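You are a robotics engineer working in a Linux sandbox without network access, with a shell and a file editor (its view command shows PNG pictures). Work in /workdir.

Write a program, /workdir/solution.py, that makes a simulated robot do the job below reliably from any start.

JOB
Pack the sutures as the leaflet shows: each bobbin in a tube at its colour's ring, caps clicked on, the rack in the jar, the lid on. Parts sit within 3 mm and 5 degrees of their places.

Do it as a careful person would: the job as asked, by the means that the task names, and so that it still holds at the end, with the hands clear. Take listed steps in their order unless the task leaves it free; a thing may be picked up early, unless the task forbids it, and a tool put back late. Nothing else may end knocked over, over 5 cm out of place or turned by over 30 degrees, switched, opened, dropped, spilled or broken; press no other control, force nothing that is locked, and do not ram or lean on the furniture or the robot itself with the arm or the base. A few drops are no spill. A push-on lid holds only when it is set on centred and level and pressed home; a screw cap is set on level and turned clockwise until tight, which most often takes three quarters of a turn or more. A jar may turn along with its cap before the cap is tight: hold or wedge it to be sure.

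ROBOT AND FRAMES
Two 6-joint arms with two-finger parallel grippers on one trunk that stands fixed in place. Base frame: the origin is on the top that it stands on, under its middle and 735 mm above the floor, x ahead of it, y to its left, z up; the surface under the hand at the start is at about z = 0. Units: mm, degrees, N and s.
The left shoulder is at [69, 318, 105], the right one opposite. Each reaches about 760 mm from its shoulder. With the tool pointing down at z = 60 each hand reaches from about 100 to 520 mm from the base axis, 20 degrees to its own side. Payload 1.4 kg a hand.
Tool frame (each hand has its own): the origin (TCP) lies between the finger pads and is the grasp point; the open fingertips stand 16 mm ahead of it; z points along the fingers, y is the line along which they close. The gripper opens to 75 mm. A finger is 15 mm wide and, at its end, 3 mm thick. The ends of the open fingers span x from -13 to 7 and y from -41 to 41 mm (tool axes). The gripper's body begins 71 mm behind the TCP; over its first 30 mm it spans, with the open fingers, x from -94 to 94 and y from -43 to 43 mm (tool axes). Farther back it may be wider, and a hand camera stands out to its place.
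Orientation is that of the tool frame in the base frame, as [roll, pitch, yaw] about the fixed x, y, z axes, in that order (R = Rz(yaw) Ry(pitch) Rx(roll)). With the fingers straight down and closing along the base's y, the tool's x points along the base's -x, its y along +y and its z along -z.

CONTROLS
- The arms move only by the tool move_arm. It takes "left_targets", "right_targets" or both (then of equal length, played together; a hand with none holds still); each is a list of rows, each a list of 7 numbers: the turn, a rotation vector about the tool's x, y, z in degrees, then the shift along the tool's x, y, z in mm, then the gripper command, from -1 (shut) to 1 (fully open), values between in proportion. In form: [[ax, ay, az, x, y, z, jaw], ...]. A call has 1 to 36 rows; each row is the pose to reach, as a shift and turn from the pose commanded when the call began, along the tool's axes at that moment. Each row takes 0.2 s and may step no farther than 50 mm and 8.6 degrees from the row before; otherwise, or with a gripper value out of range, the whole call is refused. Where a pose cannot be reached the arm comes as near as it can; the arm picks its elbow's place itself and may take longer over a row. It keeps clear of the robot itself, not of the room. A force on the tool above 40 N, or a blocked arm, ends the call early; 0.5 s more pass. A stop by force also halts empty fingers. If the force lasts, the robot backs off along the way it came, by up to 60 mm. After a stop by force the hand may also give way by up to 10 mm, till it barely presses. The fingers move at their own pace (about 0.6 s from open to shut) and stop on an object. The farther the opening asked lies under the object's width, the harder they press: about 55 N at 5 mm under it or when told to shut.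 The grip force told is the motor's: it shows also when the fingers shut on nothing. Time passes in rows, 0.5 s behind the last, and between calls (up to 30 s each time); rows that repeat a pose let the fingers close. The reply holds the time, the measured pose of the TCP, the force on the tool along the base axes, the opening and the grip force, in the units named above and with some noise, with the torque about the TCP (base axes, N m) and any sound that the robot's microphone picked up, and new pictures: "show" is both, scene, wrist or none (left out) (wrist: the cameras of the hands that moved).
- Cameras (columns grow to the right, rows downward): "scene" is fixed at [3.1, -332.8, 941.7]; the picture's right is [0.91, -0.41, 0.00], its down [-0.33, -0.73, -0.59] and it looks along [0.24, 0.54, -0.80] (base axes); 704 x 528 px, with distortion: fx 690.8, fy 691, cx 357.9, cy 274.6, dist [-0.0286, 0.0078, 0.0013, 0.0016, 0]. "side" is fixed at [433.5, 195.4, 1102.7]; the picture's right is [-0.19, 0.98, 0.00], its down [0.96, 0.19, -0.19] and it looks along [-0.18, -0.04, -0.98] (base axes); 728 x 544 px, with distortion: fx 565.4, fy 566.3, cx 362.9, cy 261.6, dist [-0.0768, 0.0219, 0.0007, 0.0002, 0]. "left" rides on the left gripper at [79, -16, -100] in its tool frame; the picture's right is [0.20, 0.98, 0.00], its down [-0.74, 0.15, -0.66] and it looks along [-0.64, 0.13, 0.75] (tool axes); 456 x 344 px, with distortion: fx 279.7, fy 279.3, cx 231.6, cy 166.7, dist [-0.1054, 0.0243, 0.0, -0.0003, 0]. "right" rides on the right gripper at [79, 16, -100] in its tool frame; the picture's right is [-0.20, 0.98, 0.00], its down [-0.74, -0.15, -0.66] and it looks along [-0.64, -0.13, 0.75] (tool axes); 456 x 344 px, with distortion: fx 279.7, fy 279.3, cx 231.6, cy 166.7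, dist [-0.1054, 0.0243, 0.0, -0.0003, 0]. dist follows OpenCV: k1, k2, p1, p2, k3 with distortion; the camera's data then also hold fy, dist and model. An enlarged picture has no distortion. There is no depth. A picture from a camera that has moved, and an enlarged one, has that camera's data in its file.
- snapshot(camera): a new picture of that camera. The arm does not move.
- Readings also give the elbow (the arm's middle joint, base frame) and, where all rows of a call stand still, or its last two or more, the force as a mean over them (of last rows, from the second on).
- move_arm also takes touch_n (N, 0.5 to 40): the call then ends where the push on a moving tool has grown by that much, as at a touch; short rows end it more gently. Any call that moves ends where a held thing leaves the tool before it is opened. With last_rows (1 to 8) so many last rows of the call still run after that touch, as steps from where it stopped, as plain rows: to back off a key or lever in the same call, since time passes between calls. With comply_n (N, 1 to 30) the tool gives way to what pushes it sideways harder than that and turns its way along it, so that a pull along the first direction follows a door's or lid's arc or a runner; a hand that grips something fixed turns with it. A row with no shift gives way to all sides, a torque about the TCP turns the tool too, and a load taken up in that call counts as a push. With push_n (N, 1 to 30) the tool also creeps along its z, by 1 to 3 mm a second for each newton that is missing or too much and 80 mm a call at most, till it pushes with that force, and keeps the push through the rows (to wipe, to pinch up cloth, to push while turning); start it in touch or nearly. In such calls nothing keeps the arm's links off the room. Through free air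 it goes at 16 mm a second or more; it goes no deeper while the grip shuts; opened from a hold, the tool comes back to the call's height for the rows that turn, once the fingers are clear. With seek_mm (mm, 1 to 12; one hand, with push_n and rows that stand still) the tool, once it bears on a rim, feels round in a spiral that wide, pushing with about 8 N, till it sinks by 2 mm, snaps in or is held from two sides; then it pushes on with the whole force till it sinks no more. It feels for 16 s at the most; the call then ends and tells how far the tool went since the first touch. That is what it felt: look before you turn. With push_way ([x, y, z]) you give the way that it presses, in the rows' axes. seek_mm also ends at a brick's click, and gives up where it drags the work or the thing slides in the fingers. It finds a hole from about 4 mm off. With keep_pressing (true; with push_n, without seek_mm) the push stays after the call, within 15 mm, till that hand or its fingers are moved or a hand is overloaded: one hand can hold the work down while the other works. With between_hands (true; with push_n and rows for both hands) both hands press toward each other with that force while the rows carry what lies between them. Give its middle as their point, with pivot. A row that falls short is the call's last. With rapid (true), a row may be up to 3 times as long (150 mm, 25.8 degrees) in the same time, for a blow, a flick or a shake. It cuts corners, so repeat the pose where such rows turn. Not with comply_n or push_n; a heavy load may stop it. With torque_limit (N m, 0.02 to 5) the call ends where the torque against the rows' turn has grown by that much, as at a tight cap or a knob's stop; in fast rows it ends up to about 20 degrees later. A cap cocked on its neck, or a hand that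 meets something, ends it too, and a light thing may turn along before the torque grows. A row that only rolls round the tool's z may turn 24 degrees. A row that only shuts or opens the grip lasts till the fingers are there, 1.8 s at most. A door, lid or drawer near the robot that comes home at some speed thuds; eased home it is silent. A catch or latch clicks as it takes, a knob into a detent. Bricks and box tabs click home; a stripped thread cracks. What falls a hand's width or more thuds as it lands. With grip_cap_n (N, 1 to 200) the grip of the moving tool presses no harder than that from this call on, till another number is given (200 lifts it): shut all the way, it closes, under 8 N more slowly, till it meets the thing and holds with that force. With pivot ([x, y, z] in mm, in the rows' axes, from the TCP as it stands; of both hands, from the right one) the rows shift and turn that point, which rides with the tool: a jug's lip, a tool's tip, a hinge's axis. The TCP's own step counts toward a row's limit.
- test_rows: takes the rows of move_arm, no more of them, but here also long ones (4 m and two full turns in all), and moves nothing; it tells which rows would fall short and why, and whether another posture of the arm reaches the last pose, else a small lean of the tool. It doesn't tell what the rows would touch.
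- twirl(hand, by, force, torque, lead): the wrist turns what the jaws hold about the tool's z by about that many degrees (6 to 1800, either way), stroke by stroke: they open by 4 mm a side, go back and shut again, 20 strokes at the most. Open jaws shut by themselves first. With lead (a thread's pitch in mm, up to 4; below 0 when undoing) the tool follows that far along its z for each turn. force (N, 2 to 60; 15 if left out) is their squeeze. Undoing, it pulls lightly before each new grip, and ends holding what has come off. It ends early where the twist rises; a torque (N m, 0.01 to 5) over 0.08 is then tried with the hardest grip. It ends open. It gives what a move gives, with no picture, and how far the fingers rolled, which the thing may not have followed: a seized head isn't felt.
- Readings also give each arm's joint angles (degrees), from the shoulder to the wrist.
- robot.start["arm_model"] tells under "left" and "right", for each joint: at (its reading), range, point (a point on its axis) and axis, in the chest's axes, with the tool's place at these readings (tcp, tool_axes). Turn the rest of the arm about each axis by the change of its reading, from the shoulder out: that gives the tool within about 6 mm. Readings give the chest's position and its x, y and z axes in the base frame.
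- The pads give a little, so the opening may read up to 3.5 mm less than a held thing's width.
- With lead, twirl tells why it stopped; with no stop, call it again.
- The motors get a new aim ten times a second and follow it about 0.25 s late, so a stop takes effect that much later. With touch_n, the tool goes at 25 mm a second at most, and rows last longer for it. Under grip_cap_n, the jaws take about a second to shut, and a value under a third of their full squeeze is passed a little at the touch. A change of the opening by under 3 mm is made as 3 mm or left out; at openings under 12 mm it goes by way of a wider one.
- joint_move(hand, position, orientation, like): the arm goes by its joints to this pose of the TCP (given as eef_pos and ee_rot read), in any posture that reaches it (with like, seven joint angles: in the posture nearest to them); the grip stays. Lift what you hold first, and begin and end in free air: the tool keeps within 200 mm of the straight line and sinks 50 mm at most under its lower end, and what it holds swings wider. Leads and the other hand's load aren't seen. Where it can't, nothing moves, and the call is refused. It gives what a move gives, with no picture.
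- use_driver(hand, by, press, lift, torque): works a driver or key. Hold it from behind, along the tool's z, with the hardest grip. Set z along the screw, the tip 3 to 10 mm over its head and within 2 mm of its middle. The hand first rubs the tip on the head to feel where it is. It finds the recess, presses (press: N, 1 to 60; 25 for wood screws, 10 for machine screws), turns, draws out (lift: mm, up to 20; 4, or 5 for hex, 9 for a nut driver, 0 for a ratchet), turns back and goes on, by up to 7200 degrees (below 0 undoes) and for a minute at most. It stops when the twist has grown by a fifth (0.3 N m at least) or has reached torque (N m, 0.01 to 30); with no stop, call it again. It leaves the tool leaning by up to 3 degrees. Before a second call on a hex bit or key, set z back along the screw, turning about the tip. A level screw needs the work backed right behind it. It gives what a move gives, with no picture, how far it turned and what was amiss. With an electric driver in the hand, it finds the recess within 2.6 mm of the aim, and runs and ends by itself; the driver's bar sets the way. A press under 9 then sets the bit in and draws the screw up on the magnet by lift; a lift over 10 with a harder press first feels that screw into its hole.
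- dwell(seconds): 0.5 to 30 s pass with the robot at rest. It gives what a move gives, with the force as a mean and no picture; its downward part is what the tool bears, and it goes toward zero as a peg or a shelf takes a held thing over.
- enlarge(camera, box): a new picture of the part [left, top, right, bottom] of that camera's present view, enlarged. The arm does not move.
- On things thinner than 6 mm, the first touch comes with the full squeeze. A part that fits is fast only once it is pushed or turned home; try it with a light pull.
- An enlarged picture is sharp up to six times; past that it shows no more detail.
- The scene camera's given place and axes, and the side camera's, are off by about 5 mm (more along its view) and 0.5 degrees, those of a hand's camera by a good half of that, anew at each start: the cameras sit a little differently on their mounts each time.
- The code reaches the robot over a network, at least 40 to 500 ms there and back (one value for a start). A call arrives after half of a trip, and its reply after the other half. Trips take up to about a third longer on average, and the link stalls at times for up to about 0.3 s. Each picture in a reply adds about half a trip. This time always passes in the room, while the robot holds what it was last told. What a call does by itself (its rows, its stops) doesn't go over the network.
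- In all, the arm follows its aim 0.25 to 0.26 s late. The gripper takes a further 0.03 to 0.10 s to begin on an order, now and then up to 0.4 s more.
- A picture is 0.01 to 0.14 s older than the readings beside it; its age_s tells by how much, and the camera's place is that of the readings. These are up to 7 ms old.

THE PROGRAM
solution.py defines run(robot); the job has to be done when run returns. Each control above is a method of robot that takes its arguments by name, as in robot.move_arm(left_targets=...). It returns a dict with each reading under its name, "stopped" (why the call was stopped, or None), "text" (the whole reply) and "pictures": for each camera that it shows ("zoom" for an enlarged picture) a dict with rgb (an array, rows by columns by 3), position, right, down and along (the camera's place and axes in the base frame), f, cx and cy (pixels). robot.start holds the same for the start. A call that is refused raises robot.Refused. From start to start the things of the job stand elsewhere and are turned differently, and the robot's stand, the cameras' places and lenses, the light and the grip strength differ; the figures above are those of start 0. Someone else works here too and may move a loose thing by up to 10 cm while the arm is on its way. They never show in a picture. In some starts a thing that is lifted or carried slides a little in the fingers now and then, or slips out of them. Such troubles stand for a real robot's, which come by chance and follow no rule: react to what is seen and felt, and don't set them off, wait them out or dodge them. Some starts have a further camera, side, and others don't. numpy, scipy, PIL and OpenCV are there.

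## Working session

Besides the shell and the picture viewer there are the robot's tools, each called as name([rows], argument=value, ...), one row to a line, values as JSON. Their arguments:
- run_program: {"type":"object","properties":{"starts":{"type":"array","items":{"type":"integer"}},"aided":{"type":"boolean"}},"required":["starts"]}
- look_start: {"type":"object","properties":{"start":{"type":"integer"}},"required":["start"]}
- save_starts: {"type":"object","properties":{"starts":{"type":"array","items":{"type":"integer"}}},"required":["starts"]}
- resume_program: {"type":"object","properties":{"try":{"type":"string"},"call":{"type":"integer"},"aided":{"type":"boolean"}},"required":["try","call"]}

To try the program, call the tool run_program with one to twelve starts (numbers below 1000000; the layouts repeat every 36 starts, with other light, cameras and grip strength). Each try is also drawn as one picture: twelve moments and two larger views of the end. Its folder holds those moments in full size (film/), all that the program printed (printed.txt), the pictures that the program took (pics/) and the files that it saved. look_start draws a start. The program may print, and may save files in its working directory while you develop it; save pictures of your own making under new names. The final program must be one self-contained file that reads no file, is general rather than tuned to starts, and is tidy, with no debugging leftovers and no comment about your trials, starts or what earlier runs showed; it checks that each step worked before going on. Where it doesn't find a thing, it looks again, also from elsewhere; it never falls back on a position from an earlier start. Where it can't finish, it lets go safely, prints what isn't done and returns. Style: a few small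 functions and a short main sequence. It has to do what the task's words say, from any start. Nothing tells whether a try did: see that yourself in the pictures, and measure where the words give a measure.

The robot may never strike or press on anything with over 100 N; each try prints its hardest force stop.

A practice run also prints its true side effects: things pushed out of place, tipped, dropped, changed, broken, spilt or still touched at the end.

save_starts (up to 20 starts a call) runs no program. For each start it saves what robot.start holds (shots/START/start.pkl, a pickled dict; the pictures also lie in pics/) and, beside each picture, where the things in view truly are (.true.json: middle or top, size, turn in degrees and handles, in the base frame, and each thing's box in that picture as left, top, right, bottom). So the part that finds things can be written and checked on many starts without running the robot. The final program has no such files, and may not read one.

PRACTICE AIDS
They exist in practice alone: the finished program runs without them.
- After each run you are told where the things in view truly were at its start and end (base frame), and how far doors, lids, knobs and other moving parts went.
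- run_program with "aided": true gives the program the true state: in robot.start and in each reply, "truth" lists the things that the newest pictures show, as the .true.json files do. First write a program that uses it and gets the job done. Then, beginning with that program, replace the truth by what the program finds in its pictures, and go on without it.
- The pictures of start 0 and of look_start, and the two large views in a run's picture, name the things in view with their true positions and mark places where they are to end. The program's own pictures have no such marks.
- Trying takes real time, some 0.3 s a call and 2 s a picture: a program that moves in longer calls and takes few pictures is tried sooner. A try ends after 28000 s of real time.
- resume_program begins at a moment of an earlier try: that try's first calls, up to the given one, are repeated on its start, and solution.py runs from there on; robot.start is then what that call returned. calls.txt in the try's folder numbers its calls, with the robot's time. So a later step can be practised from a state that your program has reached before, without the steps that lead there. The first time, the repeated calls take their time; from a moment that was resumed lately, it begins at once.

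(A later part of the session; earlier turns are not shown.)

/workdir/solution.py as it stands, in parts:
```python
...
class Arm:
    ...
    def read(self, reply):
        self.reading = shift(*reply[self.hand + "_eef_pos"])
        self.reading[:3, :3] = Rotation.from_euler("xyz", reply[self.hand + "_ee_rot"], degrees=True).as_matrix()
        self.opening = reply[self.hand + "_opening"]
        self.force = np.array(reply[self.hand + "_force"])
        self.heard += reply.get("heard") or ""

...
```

View /workdir/view/a.png

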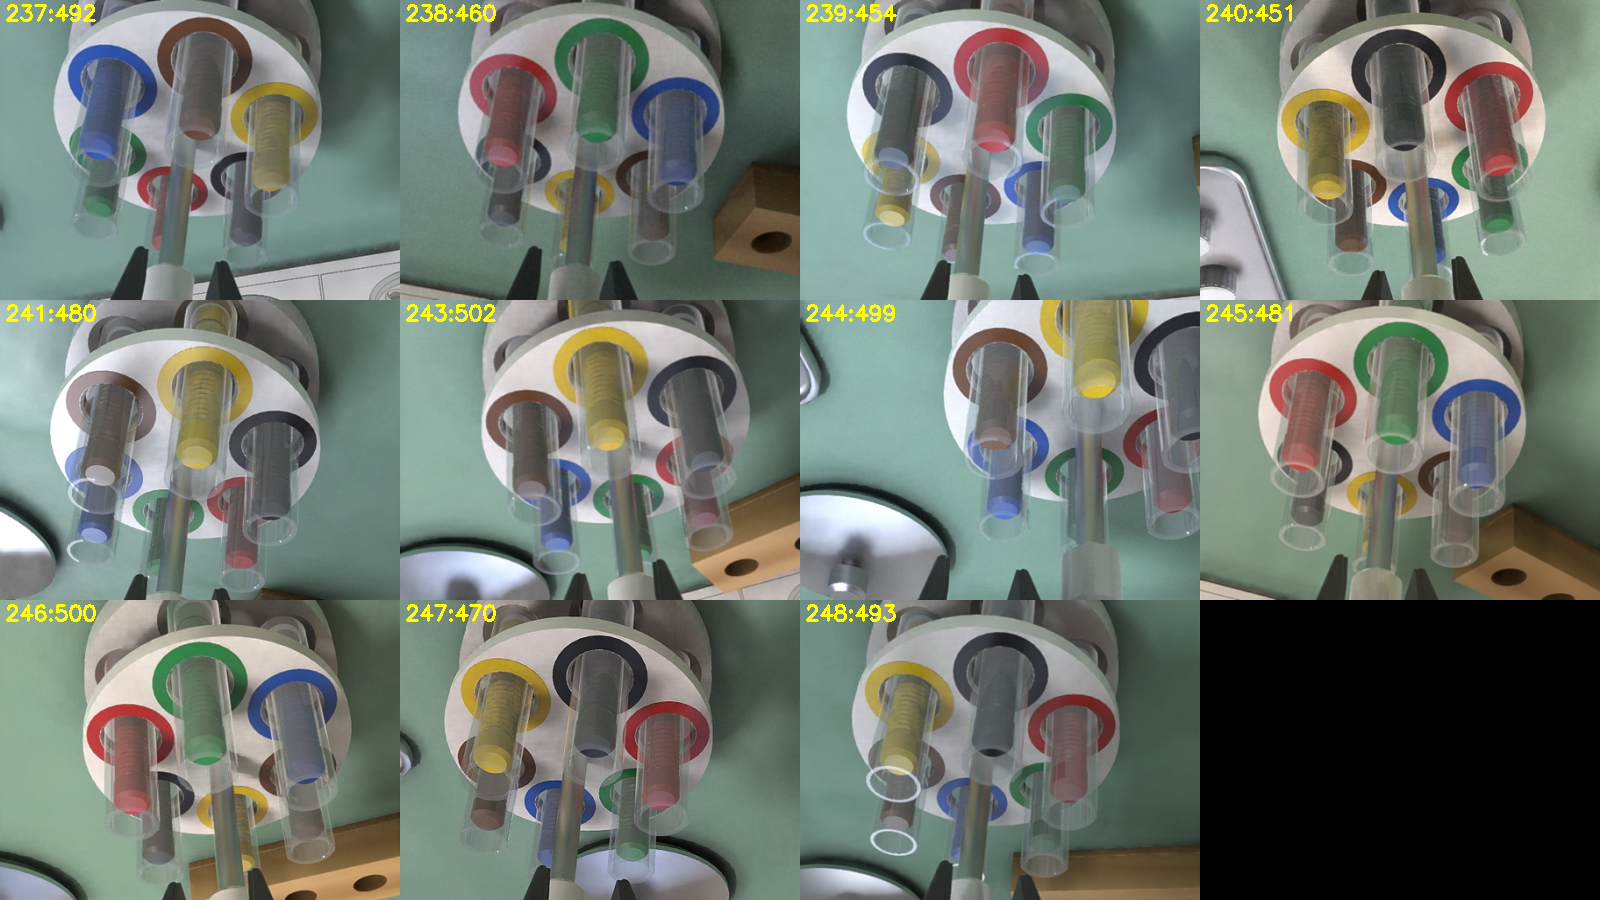

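```bash
cd /workdir; ls runs/035_start240 | head -20; for s in 240 243 246 237; do echo == $s; cat runs/035_start$s/printed.txt | head -20; wc -l runs/035_start$s/calls.txt; done; sed -n 1,15p runs/035_start240/calls.txt | cut -c1-250; cat src/h_job.py
```

```text
calls.txt
film
film.png
pics
printed.txt
solution.py
== 240
683 runs/035_start240/calls.txt
== 243
799 runs/035_start243/calls.txt
== 246
770 runs/035_start246/calls.txt
== 237
717 runs/035_start237/calls.txt
1 0.8 s move_arm
2 0.9 s enlarge
3 3.9 s move_arm
4 8.9 s move_arm
5 9.8 s move_arm
6 9.8 s enlarge
7 13.6 s move_arm
8 18.0 s move_arm
9 18.1 s enlarge
10 24.9 s move_arm
11 25.0 s enlarge
12 34.6 s move_arm
13 34.8 s enlarge
14 44.0 s move_arm
15 51.0 s move_arm
# ---------------------------------------------------------------- the job

class Job:
    """The two arms, of which one works at a time, and what they know of the table."""

    def __init__(self, robot):
        self.robot, self.table = robot, Table()
        self.both = [Arm(robot, hand) for hand in ("left", "right")]
        self.arms = []          # those that are calibrated
        self.arm = None         # the one that is out over the table

    def use(self, arm):
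        if self.arm not in (None, arm):
            self.arm.park()
        self.arm = arm
        return arm

    def visit(self, thing):
        """Look at a thing with the arm that holds something, or else with the nearest."""
        arm = self.arm if self.arm.load else nearest(self.arms, flat(thing.pose))
        return visit(self.use(arm), self.table, thing)

    def carry_out(self, move):
        log('MOVE', move.arm.hand, move.part.shape.name, 'to', move.holder.shape.name, 'cost', round(move.cost, 2), 'tilt', round(np.degrees(np.arccos(-move.hand[2, 2]))), 'az', round(heading(move.hand) + 180), move.azimuth, 'drop', move.drop)
        arm = self.use(move.arm)
        if not arm.load:
            if move.holder.shape is JAR and move.seat is not TRIM:
                preview(move)
            take(arm, move.part, move.hand, 0 if move.seat is TRIM else HOVER + 5)
        Putting(move, self.table).run()

    def put_back(self):
        arm = self.arm
        self.carry_out(*plan_moves(arm, self.table, [(arm.load, arm.load.home)]))

    def retrieve(self, part, spot):
        """Find a part that was dropped over a spot, and stand it up if it has fallen over."""
        upright, home = part.shape, part.home
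        for _ in range(6):
            if not seek(self.use(nearest(self.arms, spot)), self.table, part, spot) or part.shape is upright:
                return
            spot = right(self.use(nearest(self.arms, flat(part.pose))), self.table, part)
            part.shape, part.home = upright, home
            part.go_home()
        raise Trouble("the %s cannot be stood up" % upright.name)

    def recover(self, trouble):
        """Look anew at what is missing or, after any other trouble, at all that is near the hand."""
        log('RECOVER', trouble)
        try:
            if self.arm.load:
                self.arm.set_jaw(0)
                feel_load(self.arm)
        except Lost as loss:
            trouble = loss
        if isinstance(trouble, Lost) and trouble.thing.shape in LYING:
            return self.retrieve(trouble.thing, trouble.spot)
        if isinstance(trouble, Missing):
            suspects = [trouble.thing.root]
        else:
            suspects = [thing for thing in self.table.things if thing.root is thing and thing.on is not self.arm
                        and thing.shape in LEAST_SHARES and thing.distance(flat(self.arm.pose)) < thing.shape.span + 70]
        for thing in suspects:
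            spot = flat(thing.pose)
            try:
                self.visit(thing)
            except Trouble:
                if not self.arm.load:
                    raise
                self.put_back()
                self.visit(thing)
            if isinstance(trouble, Missing) and thing.distance(spot) < 6:
                trouble.thing.credit += 0.05
        if isinstance(trouble, Stuck) and self.arm.load:
            with suppress(Trouble):
                self.put_back()

    def join(self, pairs):
        """Bring parts to holders, as these pairs allow, till each holder has one."""
        troubles = 0
        while pairs:
            move = plan_next(self.arms, self.arm, self.table, pairs)
            try:
                self.carry_out(move)
                if move.holder.shape is SPOT:
                    troubles += 1
                else:
                    pairs = [pair for pair in pairs if move.part not in pair and move.holder not in pair]
            except Trouble as trouble:
                troubles += 1
                if troubles > 7:
                    raise
                self.recover(trouble)
            if troubles > 8:
                raise Trouble("the %s is out of reach" % move.part.shape.name)

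    def withdraw(self):
        """Put back what is held, or else set it down where the hand is, and park."""
        arm = self.arm or self.both[0]
        with suppress(Trouble):
            if arm.load:
                self.put_back()
        with suppress(Trouble):
            if arm.load:
                arm.glide(shift(z=-arm.load.pose[2, 3]) @ arm.pose, 4, touch_n=5)
        with suppress(Trouble):
            if arm.load:
                arm.set_jaw(arm.load.shape.width + 10)
                arm.load = None
            arm.park()


CONTENTS = {BOBBIN_BLOCK: BOBBIN, TRAY: CAP, LID: None, TUBE_BLOCK: TUBE, JAR: None}
CLEAR_LEAD = 1.2    # of the best pairing of colours over the next


def enlist(job, arm, rack):
    """Bring out an arm, and calibrate it unless that is done."""
    job.use(arm)
    if arm not in job.arms:
        job.arms.append(meet_rack(job.robot, [arm], job.table, rack, [flat(rack.pose)]))


def look_around(arm, table, middle):
    """Add to the table what is still unknown and this arm can find. Returns the shapes that it cannot."""
    pictures = sweep(arm, table, middle, 430)
    for shape, part in CONTENTS.items():
        if not table.all(shape):
            with suppress(Trouble):
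                thing = table.add(shape, table, find(arm, table, shape, pictures, square(middle, 540, 1.5)))
                for spot in SIGNS[shape].slots if part else ():
                    table.add(part, thing, standing(spot, SIGNS[shape].z))
    return [shape for shape in CONTENTS if not table.all(shape)]


def survey(job):
    table = job.table
    for arm in job.both:
        fit_fingers(arm)
        arm.park()
    rack = table.add(RACK, table, np.eye(4))
    job.arms = [meet_rack(job.robot, job.both, table, rack)]
    for arm in job.arms + job.both[::-job.arms[0].side]:
        enlist(job, arm, rack)
        unseen = look_around(arm, table, flat(rack.pose))
        if not unseen:
            break
    else:
        raise Trouble("the %s is not to be seen" % unseen[0].name)
    enlist(job, nearest(job.both, flat(table.all(JAR)[0].pose)), rack)
    for spot in HOLES:
        table.add(RING, rack, standing(spot))


def read_colours(job, things, points, tilt):
    """The colours of some things as they differ from one another; their brightness counts little."""
    colours = np.array([visit(job.arm, job.table, one, tilt).colour(transform(one.pose, points)) for one in things])
    log('COLOURS', colours.round().tolist())
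    colours -= 0.85 * colours.mean(1, keepdims=True)
    colours -= colours.mean(0)
    return colours / colours.std()


def match_colours(job):
    """Pair bobbins and rings, from further views till one pairing is clearly the best."""
    bobbins, rings = job.table.all(BOBBIN), job.table.all(RING)
    around = polar(np.arange(0, 360, 10))
    side, band = space(2.5 * around, np.linspace(28, 48, len(around))), space(12.5 * around, RING.top)
    pairings, totals = np.array(list(permutations(range(len(rings))))), 0
    job.use(nearest(job.arms, flat(rings[0].root.pose)))
    for tilt in (10, -10, 30):
        differences = read_colours(job, bobbins, side, tilt)[:, None] - read_colours(job, rings, band, tilt)
        totals = totals + (differences ** 2).sum(2)[np.arange(len(bobbins)), pairings].sum(1)
        best, second = np.argsort(totals)[:2]
        log('PAIRING', (pairings[best] - pairings[best][0]) % 6, 'total', totals[best], 'margin', totals[second] - totals[best])
        if totals[second] - totals[best] > CLEAR_LEAD:
            break
    else:
        raise Trouble("the colours cannot be told apart")
    for colour, (bobbin, ring) in enumerate(zip(bobbins, pairings[best])):
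        bobbin.colour = rings[ring].colour = colour


def place_tubes(job):
    job.join(list(product(job.table.all(TUBE), job.table.all(RING))))


def place_bobbins(job):
    pairs = product(job.table.all(BOBBIN), job.table.all(TUBE))
    job.join([(bobbin, tube) for bobbin, tube in pairs if bobbin.colour == tube.on.colour])


def place_caps(job):
    job.join(list(product(job.table.all(CAP), job.table.all(TUBE))))


def place_rack(job):
    (rack,), (jar,) = job.table.all(RACK), job.table.all(JAR)
    rack.shape = FULL_RACK
    job.visit(rack)
    job.visit(jar)
    job.join([(rack, jar)])


def place_lid(job):
    (lid,), (jar,) = job.table.all(LID), job.table.all(JAR)
    job.join([(lid, jar)])


STEPS = (("finding the things", survey), ("matching the colours", match_colours),
         ("the tubes in the rack", place_tubes), ("the bobbins in the tubes", place_bobbins),
         ("the caps on the tubes", place_caps), ("the rack in the jar", place_rack), ("the lid on the jar", place_lid))


def run(robot):
    job = Job(robot)
    for number, (_, step) in enumerate(STEPS):
        try:
            step(job)
        except (Trouble, robot.Refused) as trouble:
            print("Stopped: %s. Not done: %s." % (trouble, ", ".join(name for name, _ in STEPS[number:])))
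            break
    job.withdraw()
```

```bash
cd /workdir; grep -nE "open\(|pickle|truth|imwrite|imread|np\.load|start [0-9]|trial|debug" solution.py; grep -n "print(" solution.py; python -c "import ast;ast.parse(open('solution.py').read());print('parses')"; sed -n 1,30p solution.py
```

```text
1690:            print("Stopped: %s. Not done: %s." % (trouble, ", ".join(name for name, _ in STEPS[number:])))
parses
"""Packs the sutures: tubes into the rack, bobbins by ring colour, caps on, rack into the jar, lid on.

Lengths are in mm and angles in degrees. Poses are 4 x 4 matrices; points of the table plane and of
pictures are complex numbers.
"""
from contextlib import suppress
from copy import copy
from dataclasses import dataclass, replace
from itertools import chain, permutations, product
from operator import attrgetter, itemgetter

import cv2
import numpy as np
from numpy.linalg import inv, norm
from scipy.ndimage import maximum_filter
from scipy.optimize import least_squares, linear_sum_assignment
from scipy.spatial import Delaunay
from scipy.spatial.transform import Rotation


class Trouble(Exception):
    """A step has not worked."""


class NoView(Trouble):
    """A hand's camera cannot be brought to see a spot."""


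class Stuck(Trouble):
    """A part does not go into its holder."""
```

```bash
cd /workdir; python - <<'E'
import cv2,numpy as np,glob
rows=[]
for s in (240,243,246):
    fs=sorted(glob.glob(f'runs/035_start{s}/film/*'))
    print(s,[f.split('/')[-1] for f in fs])
E
grep -n "def plan_next" -A45 solution.py
```

```text
240 ['00_0s.png', '01_51s.png', '02_79s.png', '03_117s.png', '04_150s.png', '05_258s.png', '06_357s.png', '07_501s.png', '08_620s.png', '09_851s.png', '10_1002s.png', '11_1130s.png']
243 ['00_0s.png', '01_54s.png', '02_79s.png', '03_132s.png', '04_168s.png', '05_318s.png', '06_404s.png', '07_556s.png', '08_691s.png', '09_945s.png', '10_1112s.png', '11_1244s.png']
246 ['00_0s.png', '01_53s.png', '02_77s.png', '03_121s.png', '04_174s.png', '05_324s.png', '06_403s.png', '07_556s.png', '08_767s.png', '09_1002s.png', '10_1115s.png', '11_1275s.png']
1098:def plan_next(arms, active, table, pairs):
1099-    """The hardest of the moves that can be made now, or else one that prepares for them."""
1100-    if active.load:
1101-        moves = plan_moves(active, table, [pair for pair in pairs if pair[0] is active.load])
1102-        moves = [move for move in moves if move.cost < DOABLE]
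1103-        return min(moves or plan_moves(active, table, [(active.load, active.load.home)]), key=attrgetter("cost"))
1104-    part, holder = pairs[0]
1105-    if trims(part):
1106-        return plan_trim(nearest(arms, flat(holder.pose)), table, part, holder)
1107-    moves = min((share_out(plan_moves(arm, table, pairs)) for arm in arms),
1108-                key=lambda moves: sum(move.cost for move in moves) + 0.5 * (moves[0].arm is not active))
1109-    doable = [move for move in moves if move.cost < DOABLE]
1110-    return max(doable, key=attrgetter("cost")) if doable else plan_relay(arms, table, moves[0].part, moves[0].holder)
1111-
1112-
1113-# ---------------------------------------------------------------- taking and putting
1114-
1115-GRIP_FORCE = 45
1116-IN_HAND = (1, 0.5, 1, 0.4, 0.6, 0.4)
1117-NUDGES = 1.5 * np.array([0, 0, 1, -1, 2, 1j, -1j, -2, 3])
1118-
1119-
1120-def feel_load(arm):
1121-    """Make sure that the part is still held. If not, it counts as back where it was taken till it is found."""
1122-    part = arm.load
1123-    if arm.opening < part.shape.width - 4:
1124-        arm.load = None
1125-        part.go_home()
1126-        raise Lost(part, flat(arm.pose))
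1127-
1128-
1129-def watch_load(arm):
1130-    """Correct the pose of the held part from a picture; it may have slid or swung between the pads."""
1131-    feel_load(arm)
1132-    part = arm.load
1133-    picture, pinch = close_up(arm, part), inv(part.local) @ PINCH
1134-    pose, share = picture.fit(part.shape, part.pose, IN_HAND, pinch)
1135-    if share < 0.58:
1136-        angles = np.arange(-15, 15.1, 0.75)
1137-        across, down = np.array(list(product(np.arange(-3, 3.1, 0.75), np.arange(-12, 4.1, 0.5)))).T
1138-        slides = np.outer(across, np.cross(pinch[:3, 1], [0, 0, 1])) + space(0, down)
1139-        swings = part.pose @ pinch @ spin(1, angles) @ inv(pinch)
1140-        doubt = np.add.outer(0.01 * abs(angles), 0.02 * abs(across))
1141-        matches = np.array([picture.match(part.shape, swung, slides) for swung in swings]) - doubt
1142-        swing, slide = np.unravel_index(matches.argmax(), matches.shape)
1143-        other, its_share = picture.fit(part.shape, swings[swing] @ shift(*slides[slide]), IN_HAND, pinch)
```

View /workdir/runs/035_start243/film.png

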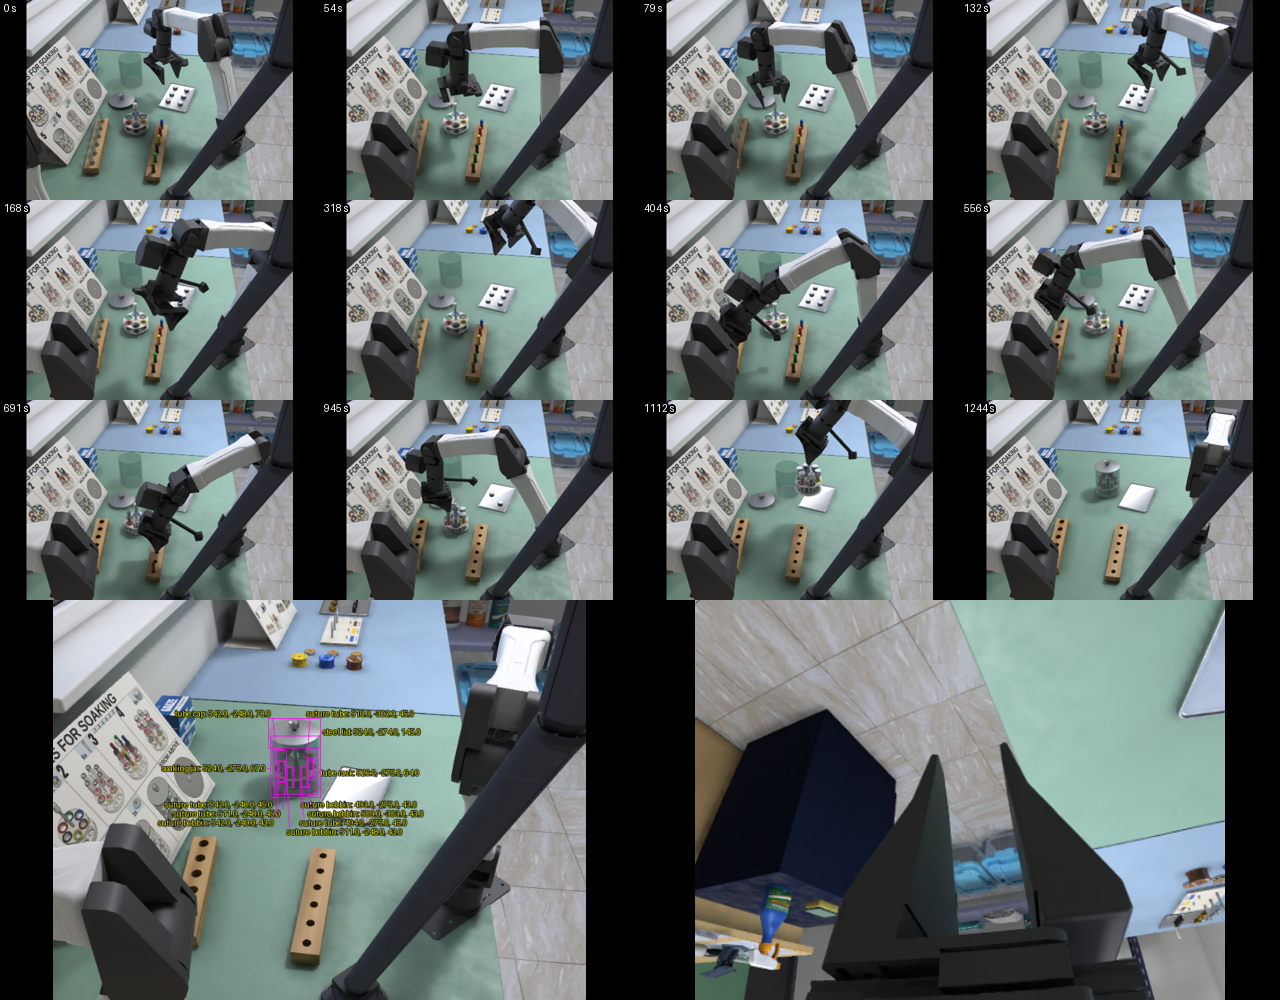

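```bash
cd /workdir; python - <<'E'
import cv2,numpy as np,glob
rows=[]
for s,(t0,t1) in ((240,(900,1010)),(243,(1000,1115)),(246,(1030,1140))):
    d=f'runs/035_start{s}'
    calls=[l.split() for l in open(d+'/calls.txt')]
    T={int(c[0]):float(c[1]) for c in calls}
    fs=sorted(glob.glob(d+'/pics/*_zoom.png'),key=lambda f:int(f.split('/')[-1].split('_')[0]))
    fs=[f for f in fs if t0<=T.get(int(f.split('/')[-1].split('_')[0]),0)<=t1]
    idx=np.linspace(0,len(fs)-1,16).round().astype(int)
    ims=[]
    for i in idx:
        n=int(fs[i].split('/')[-1].split('_')[0])
        im=cv2.resize(cv2.imread(fs[i]),(200,150),interpolation=cv2.INTER_AREA)
        cv2.putText(im,f'{s}:{T[n]:.0f}',(3,14),0,.5,(0,255,255),1);ims.append(im)
    rows+= [np.hstack(ims[:8]),np.hstack(ims[8:])]
cv2.imwrite('view/b.png',np.vstack(rows))
E
```

```text
(no output)
```

View /workdir/view/b.png

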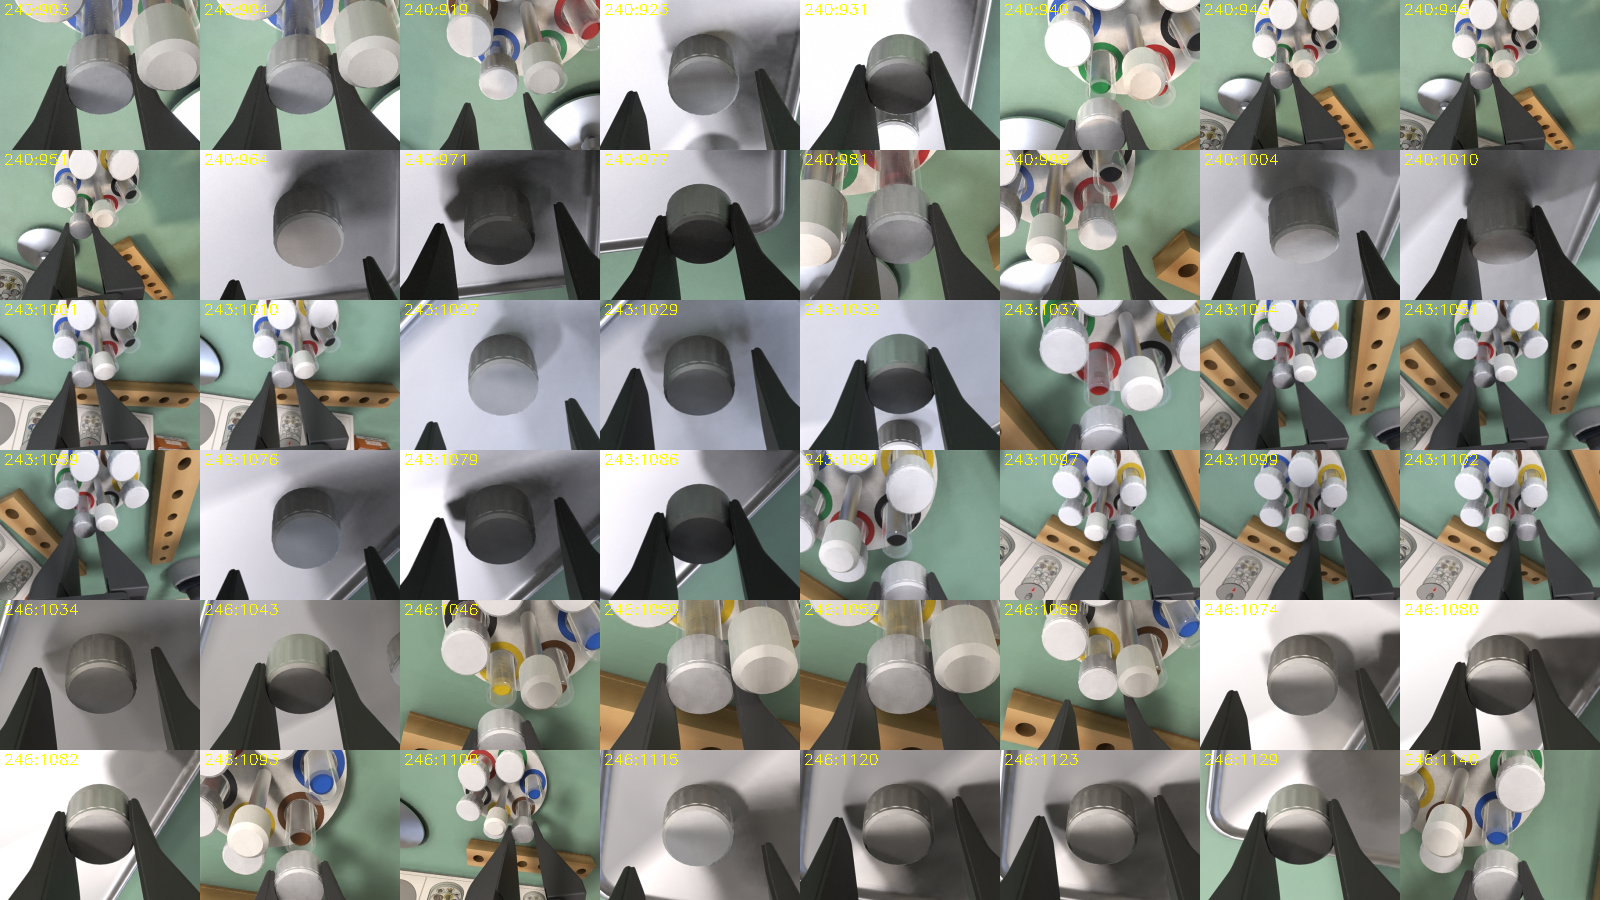

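```bash
cd /workdir; python - <<'E'
import cv2,numpy as np,glob
rows=[]
for s,t0 in ((240,1035),(243,1115),(246,1160)):
    d=f'runs/035_start{s}'
    calls=[l.split() for l in open(d+'/calls.txt')]
    T={int(c[0]):float(c[1]) for c in calls}
    print(s,calls[-1])
    fs=sorted(glob.glob(d+'/pics/*_zoom.png'),key=lambda f:int(f.split('/')[-1].split('_')[0]))
    fs=[f for f in fs if t0<=T.get(int(f.split('/')[-1].split('_')[0]),0)]
    print(len(fs))
    fs=fs[:int(len(fs)*.75)]
    idx=np.linspace(0,len(fs)-1,24).round().astype(int)
    ims=[]
    for i in idx:
        n=int(fs[i].split('/')[-1].split('_')[0])
        im=cv2.resize(cv2.imread(fs[i]),(190,130),interpolation=cv2.INTER_AREA)
        cv2.putText(im,f'{s}:{T[n]:.0f}',(3,14),0,.5,(0,255,255),1);ims.append(im)
    rows+= [np.hstack(ims[:8]),np.hstack(ims[8:16]),np.hstack(ims[16:])]
cv2.imwrite('view/b.png',np.vstack(rows))
E
```

```text
240 ['683', '1130.3', 's', 'move_arm']
26
243 ['799', '1244.0', 's', 'move_arm']
35
246 ['770', '1274.9', 's', 'move_arm']
28
```

View /workdir/view/b.png

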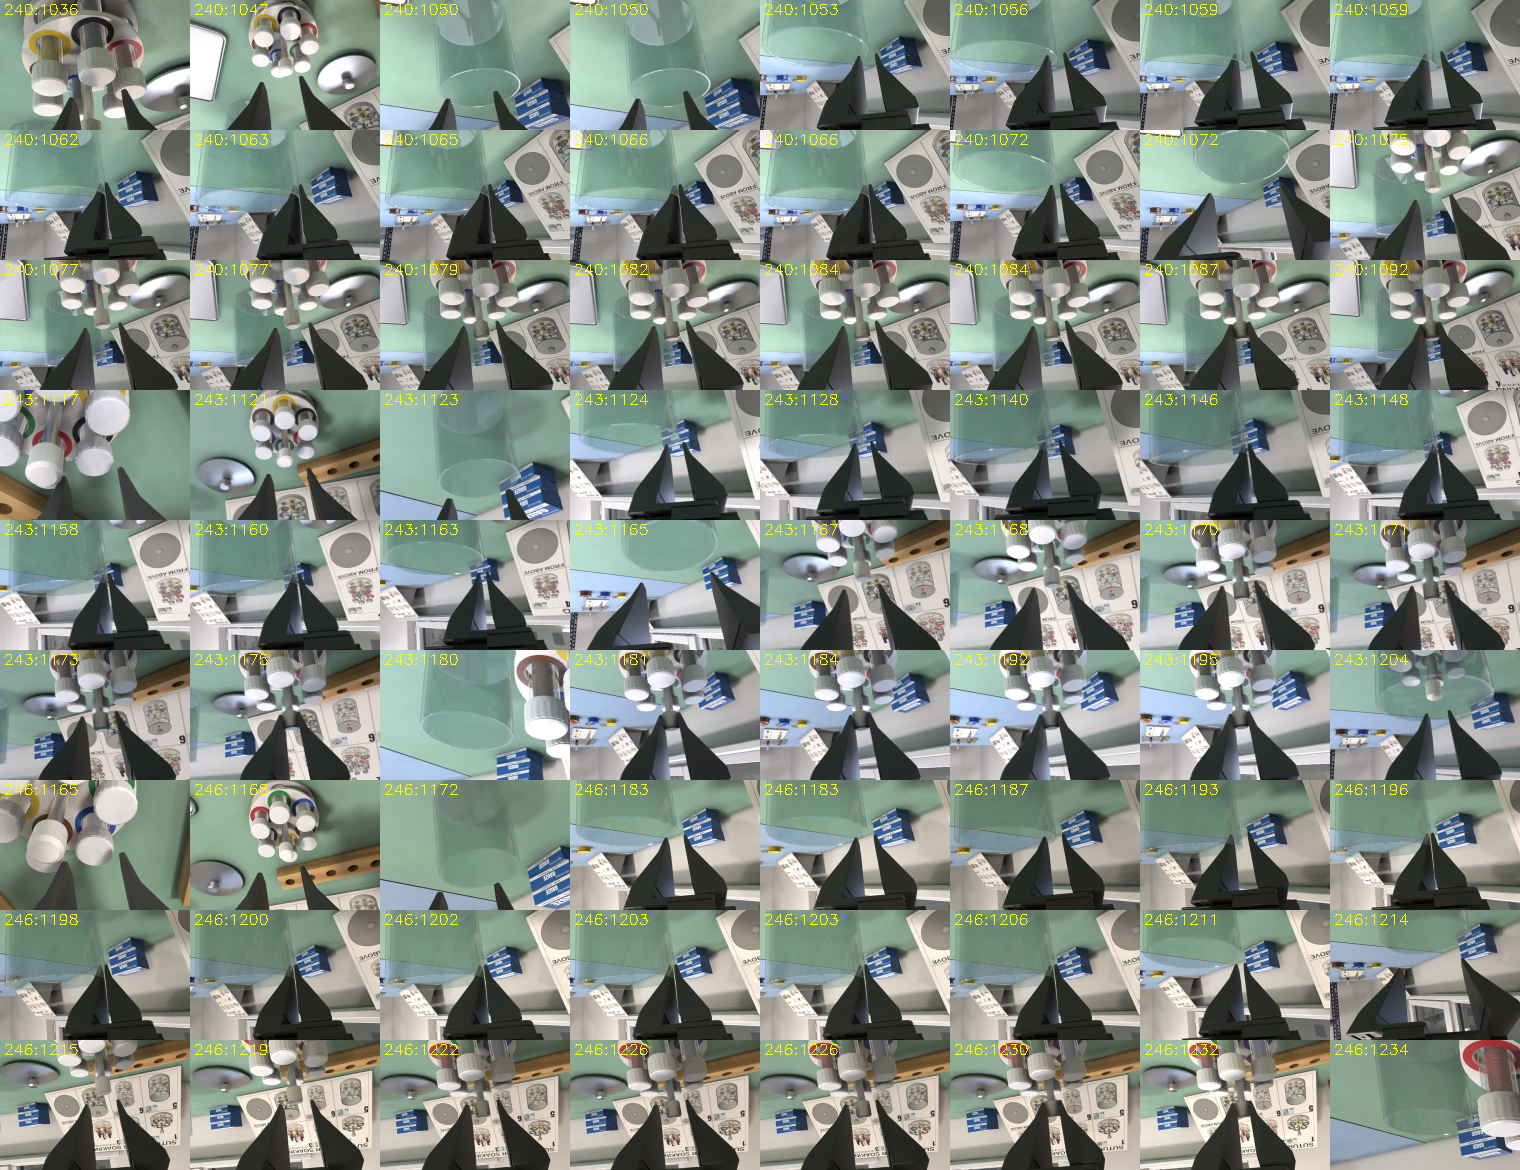

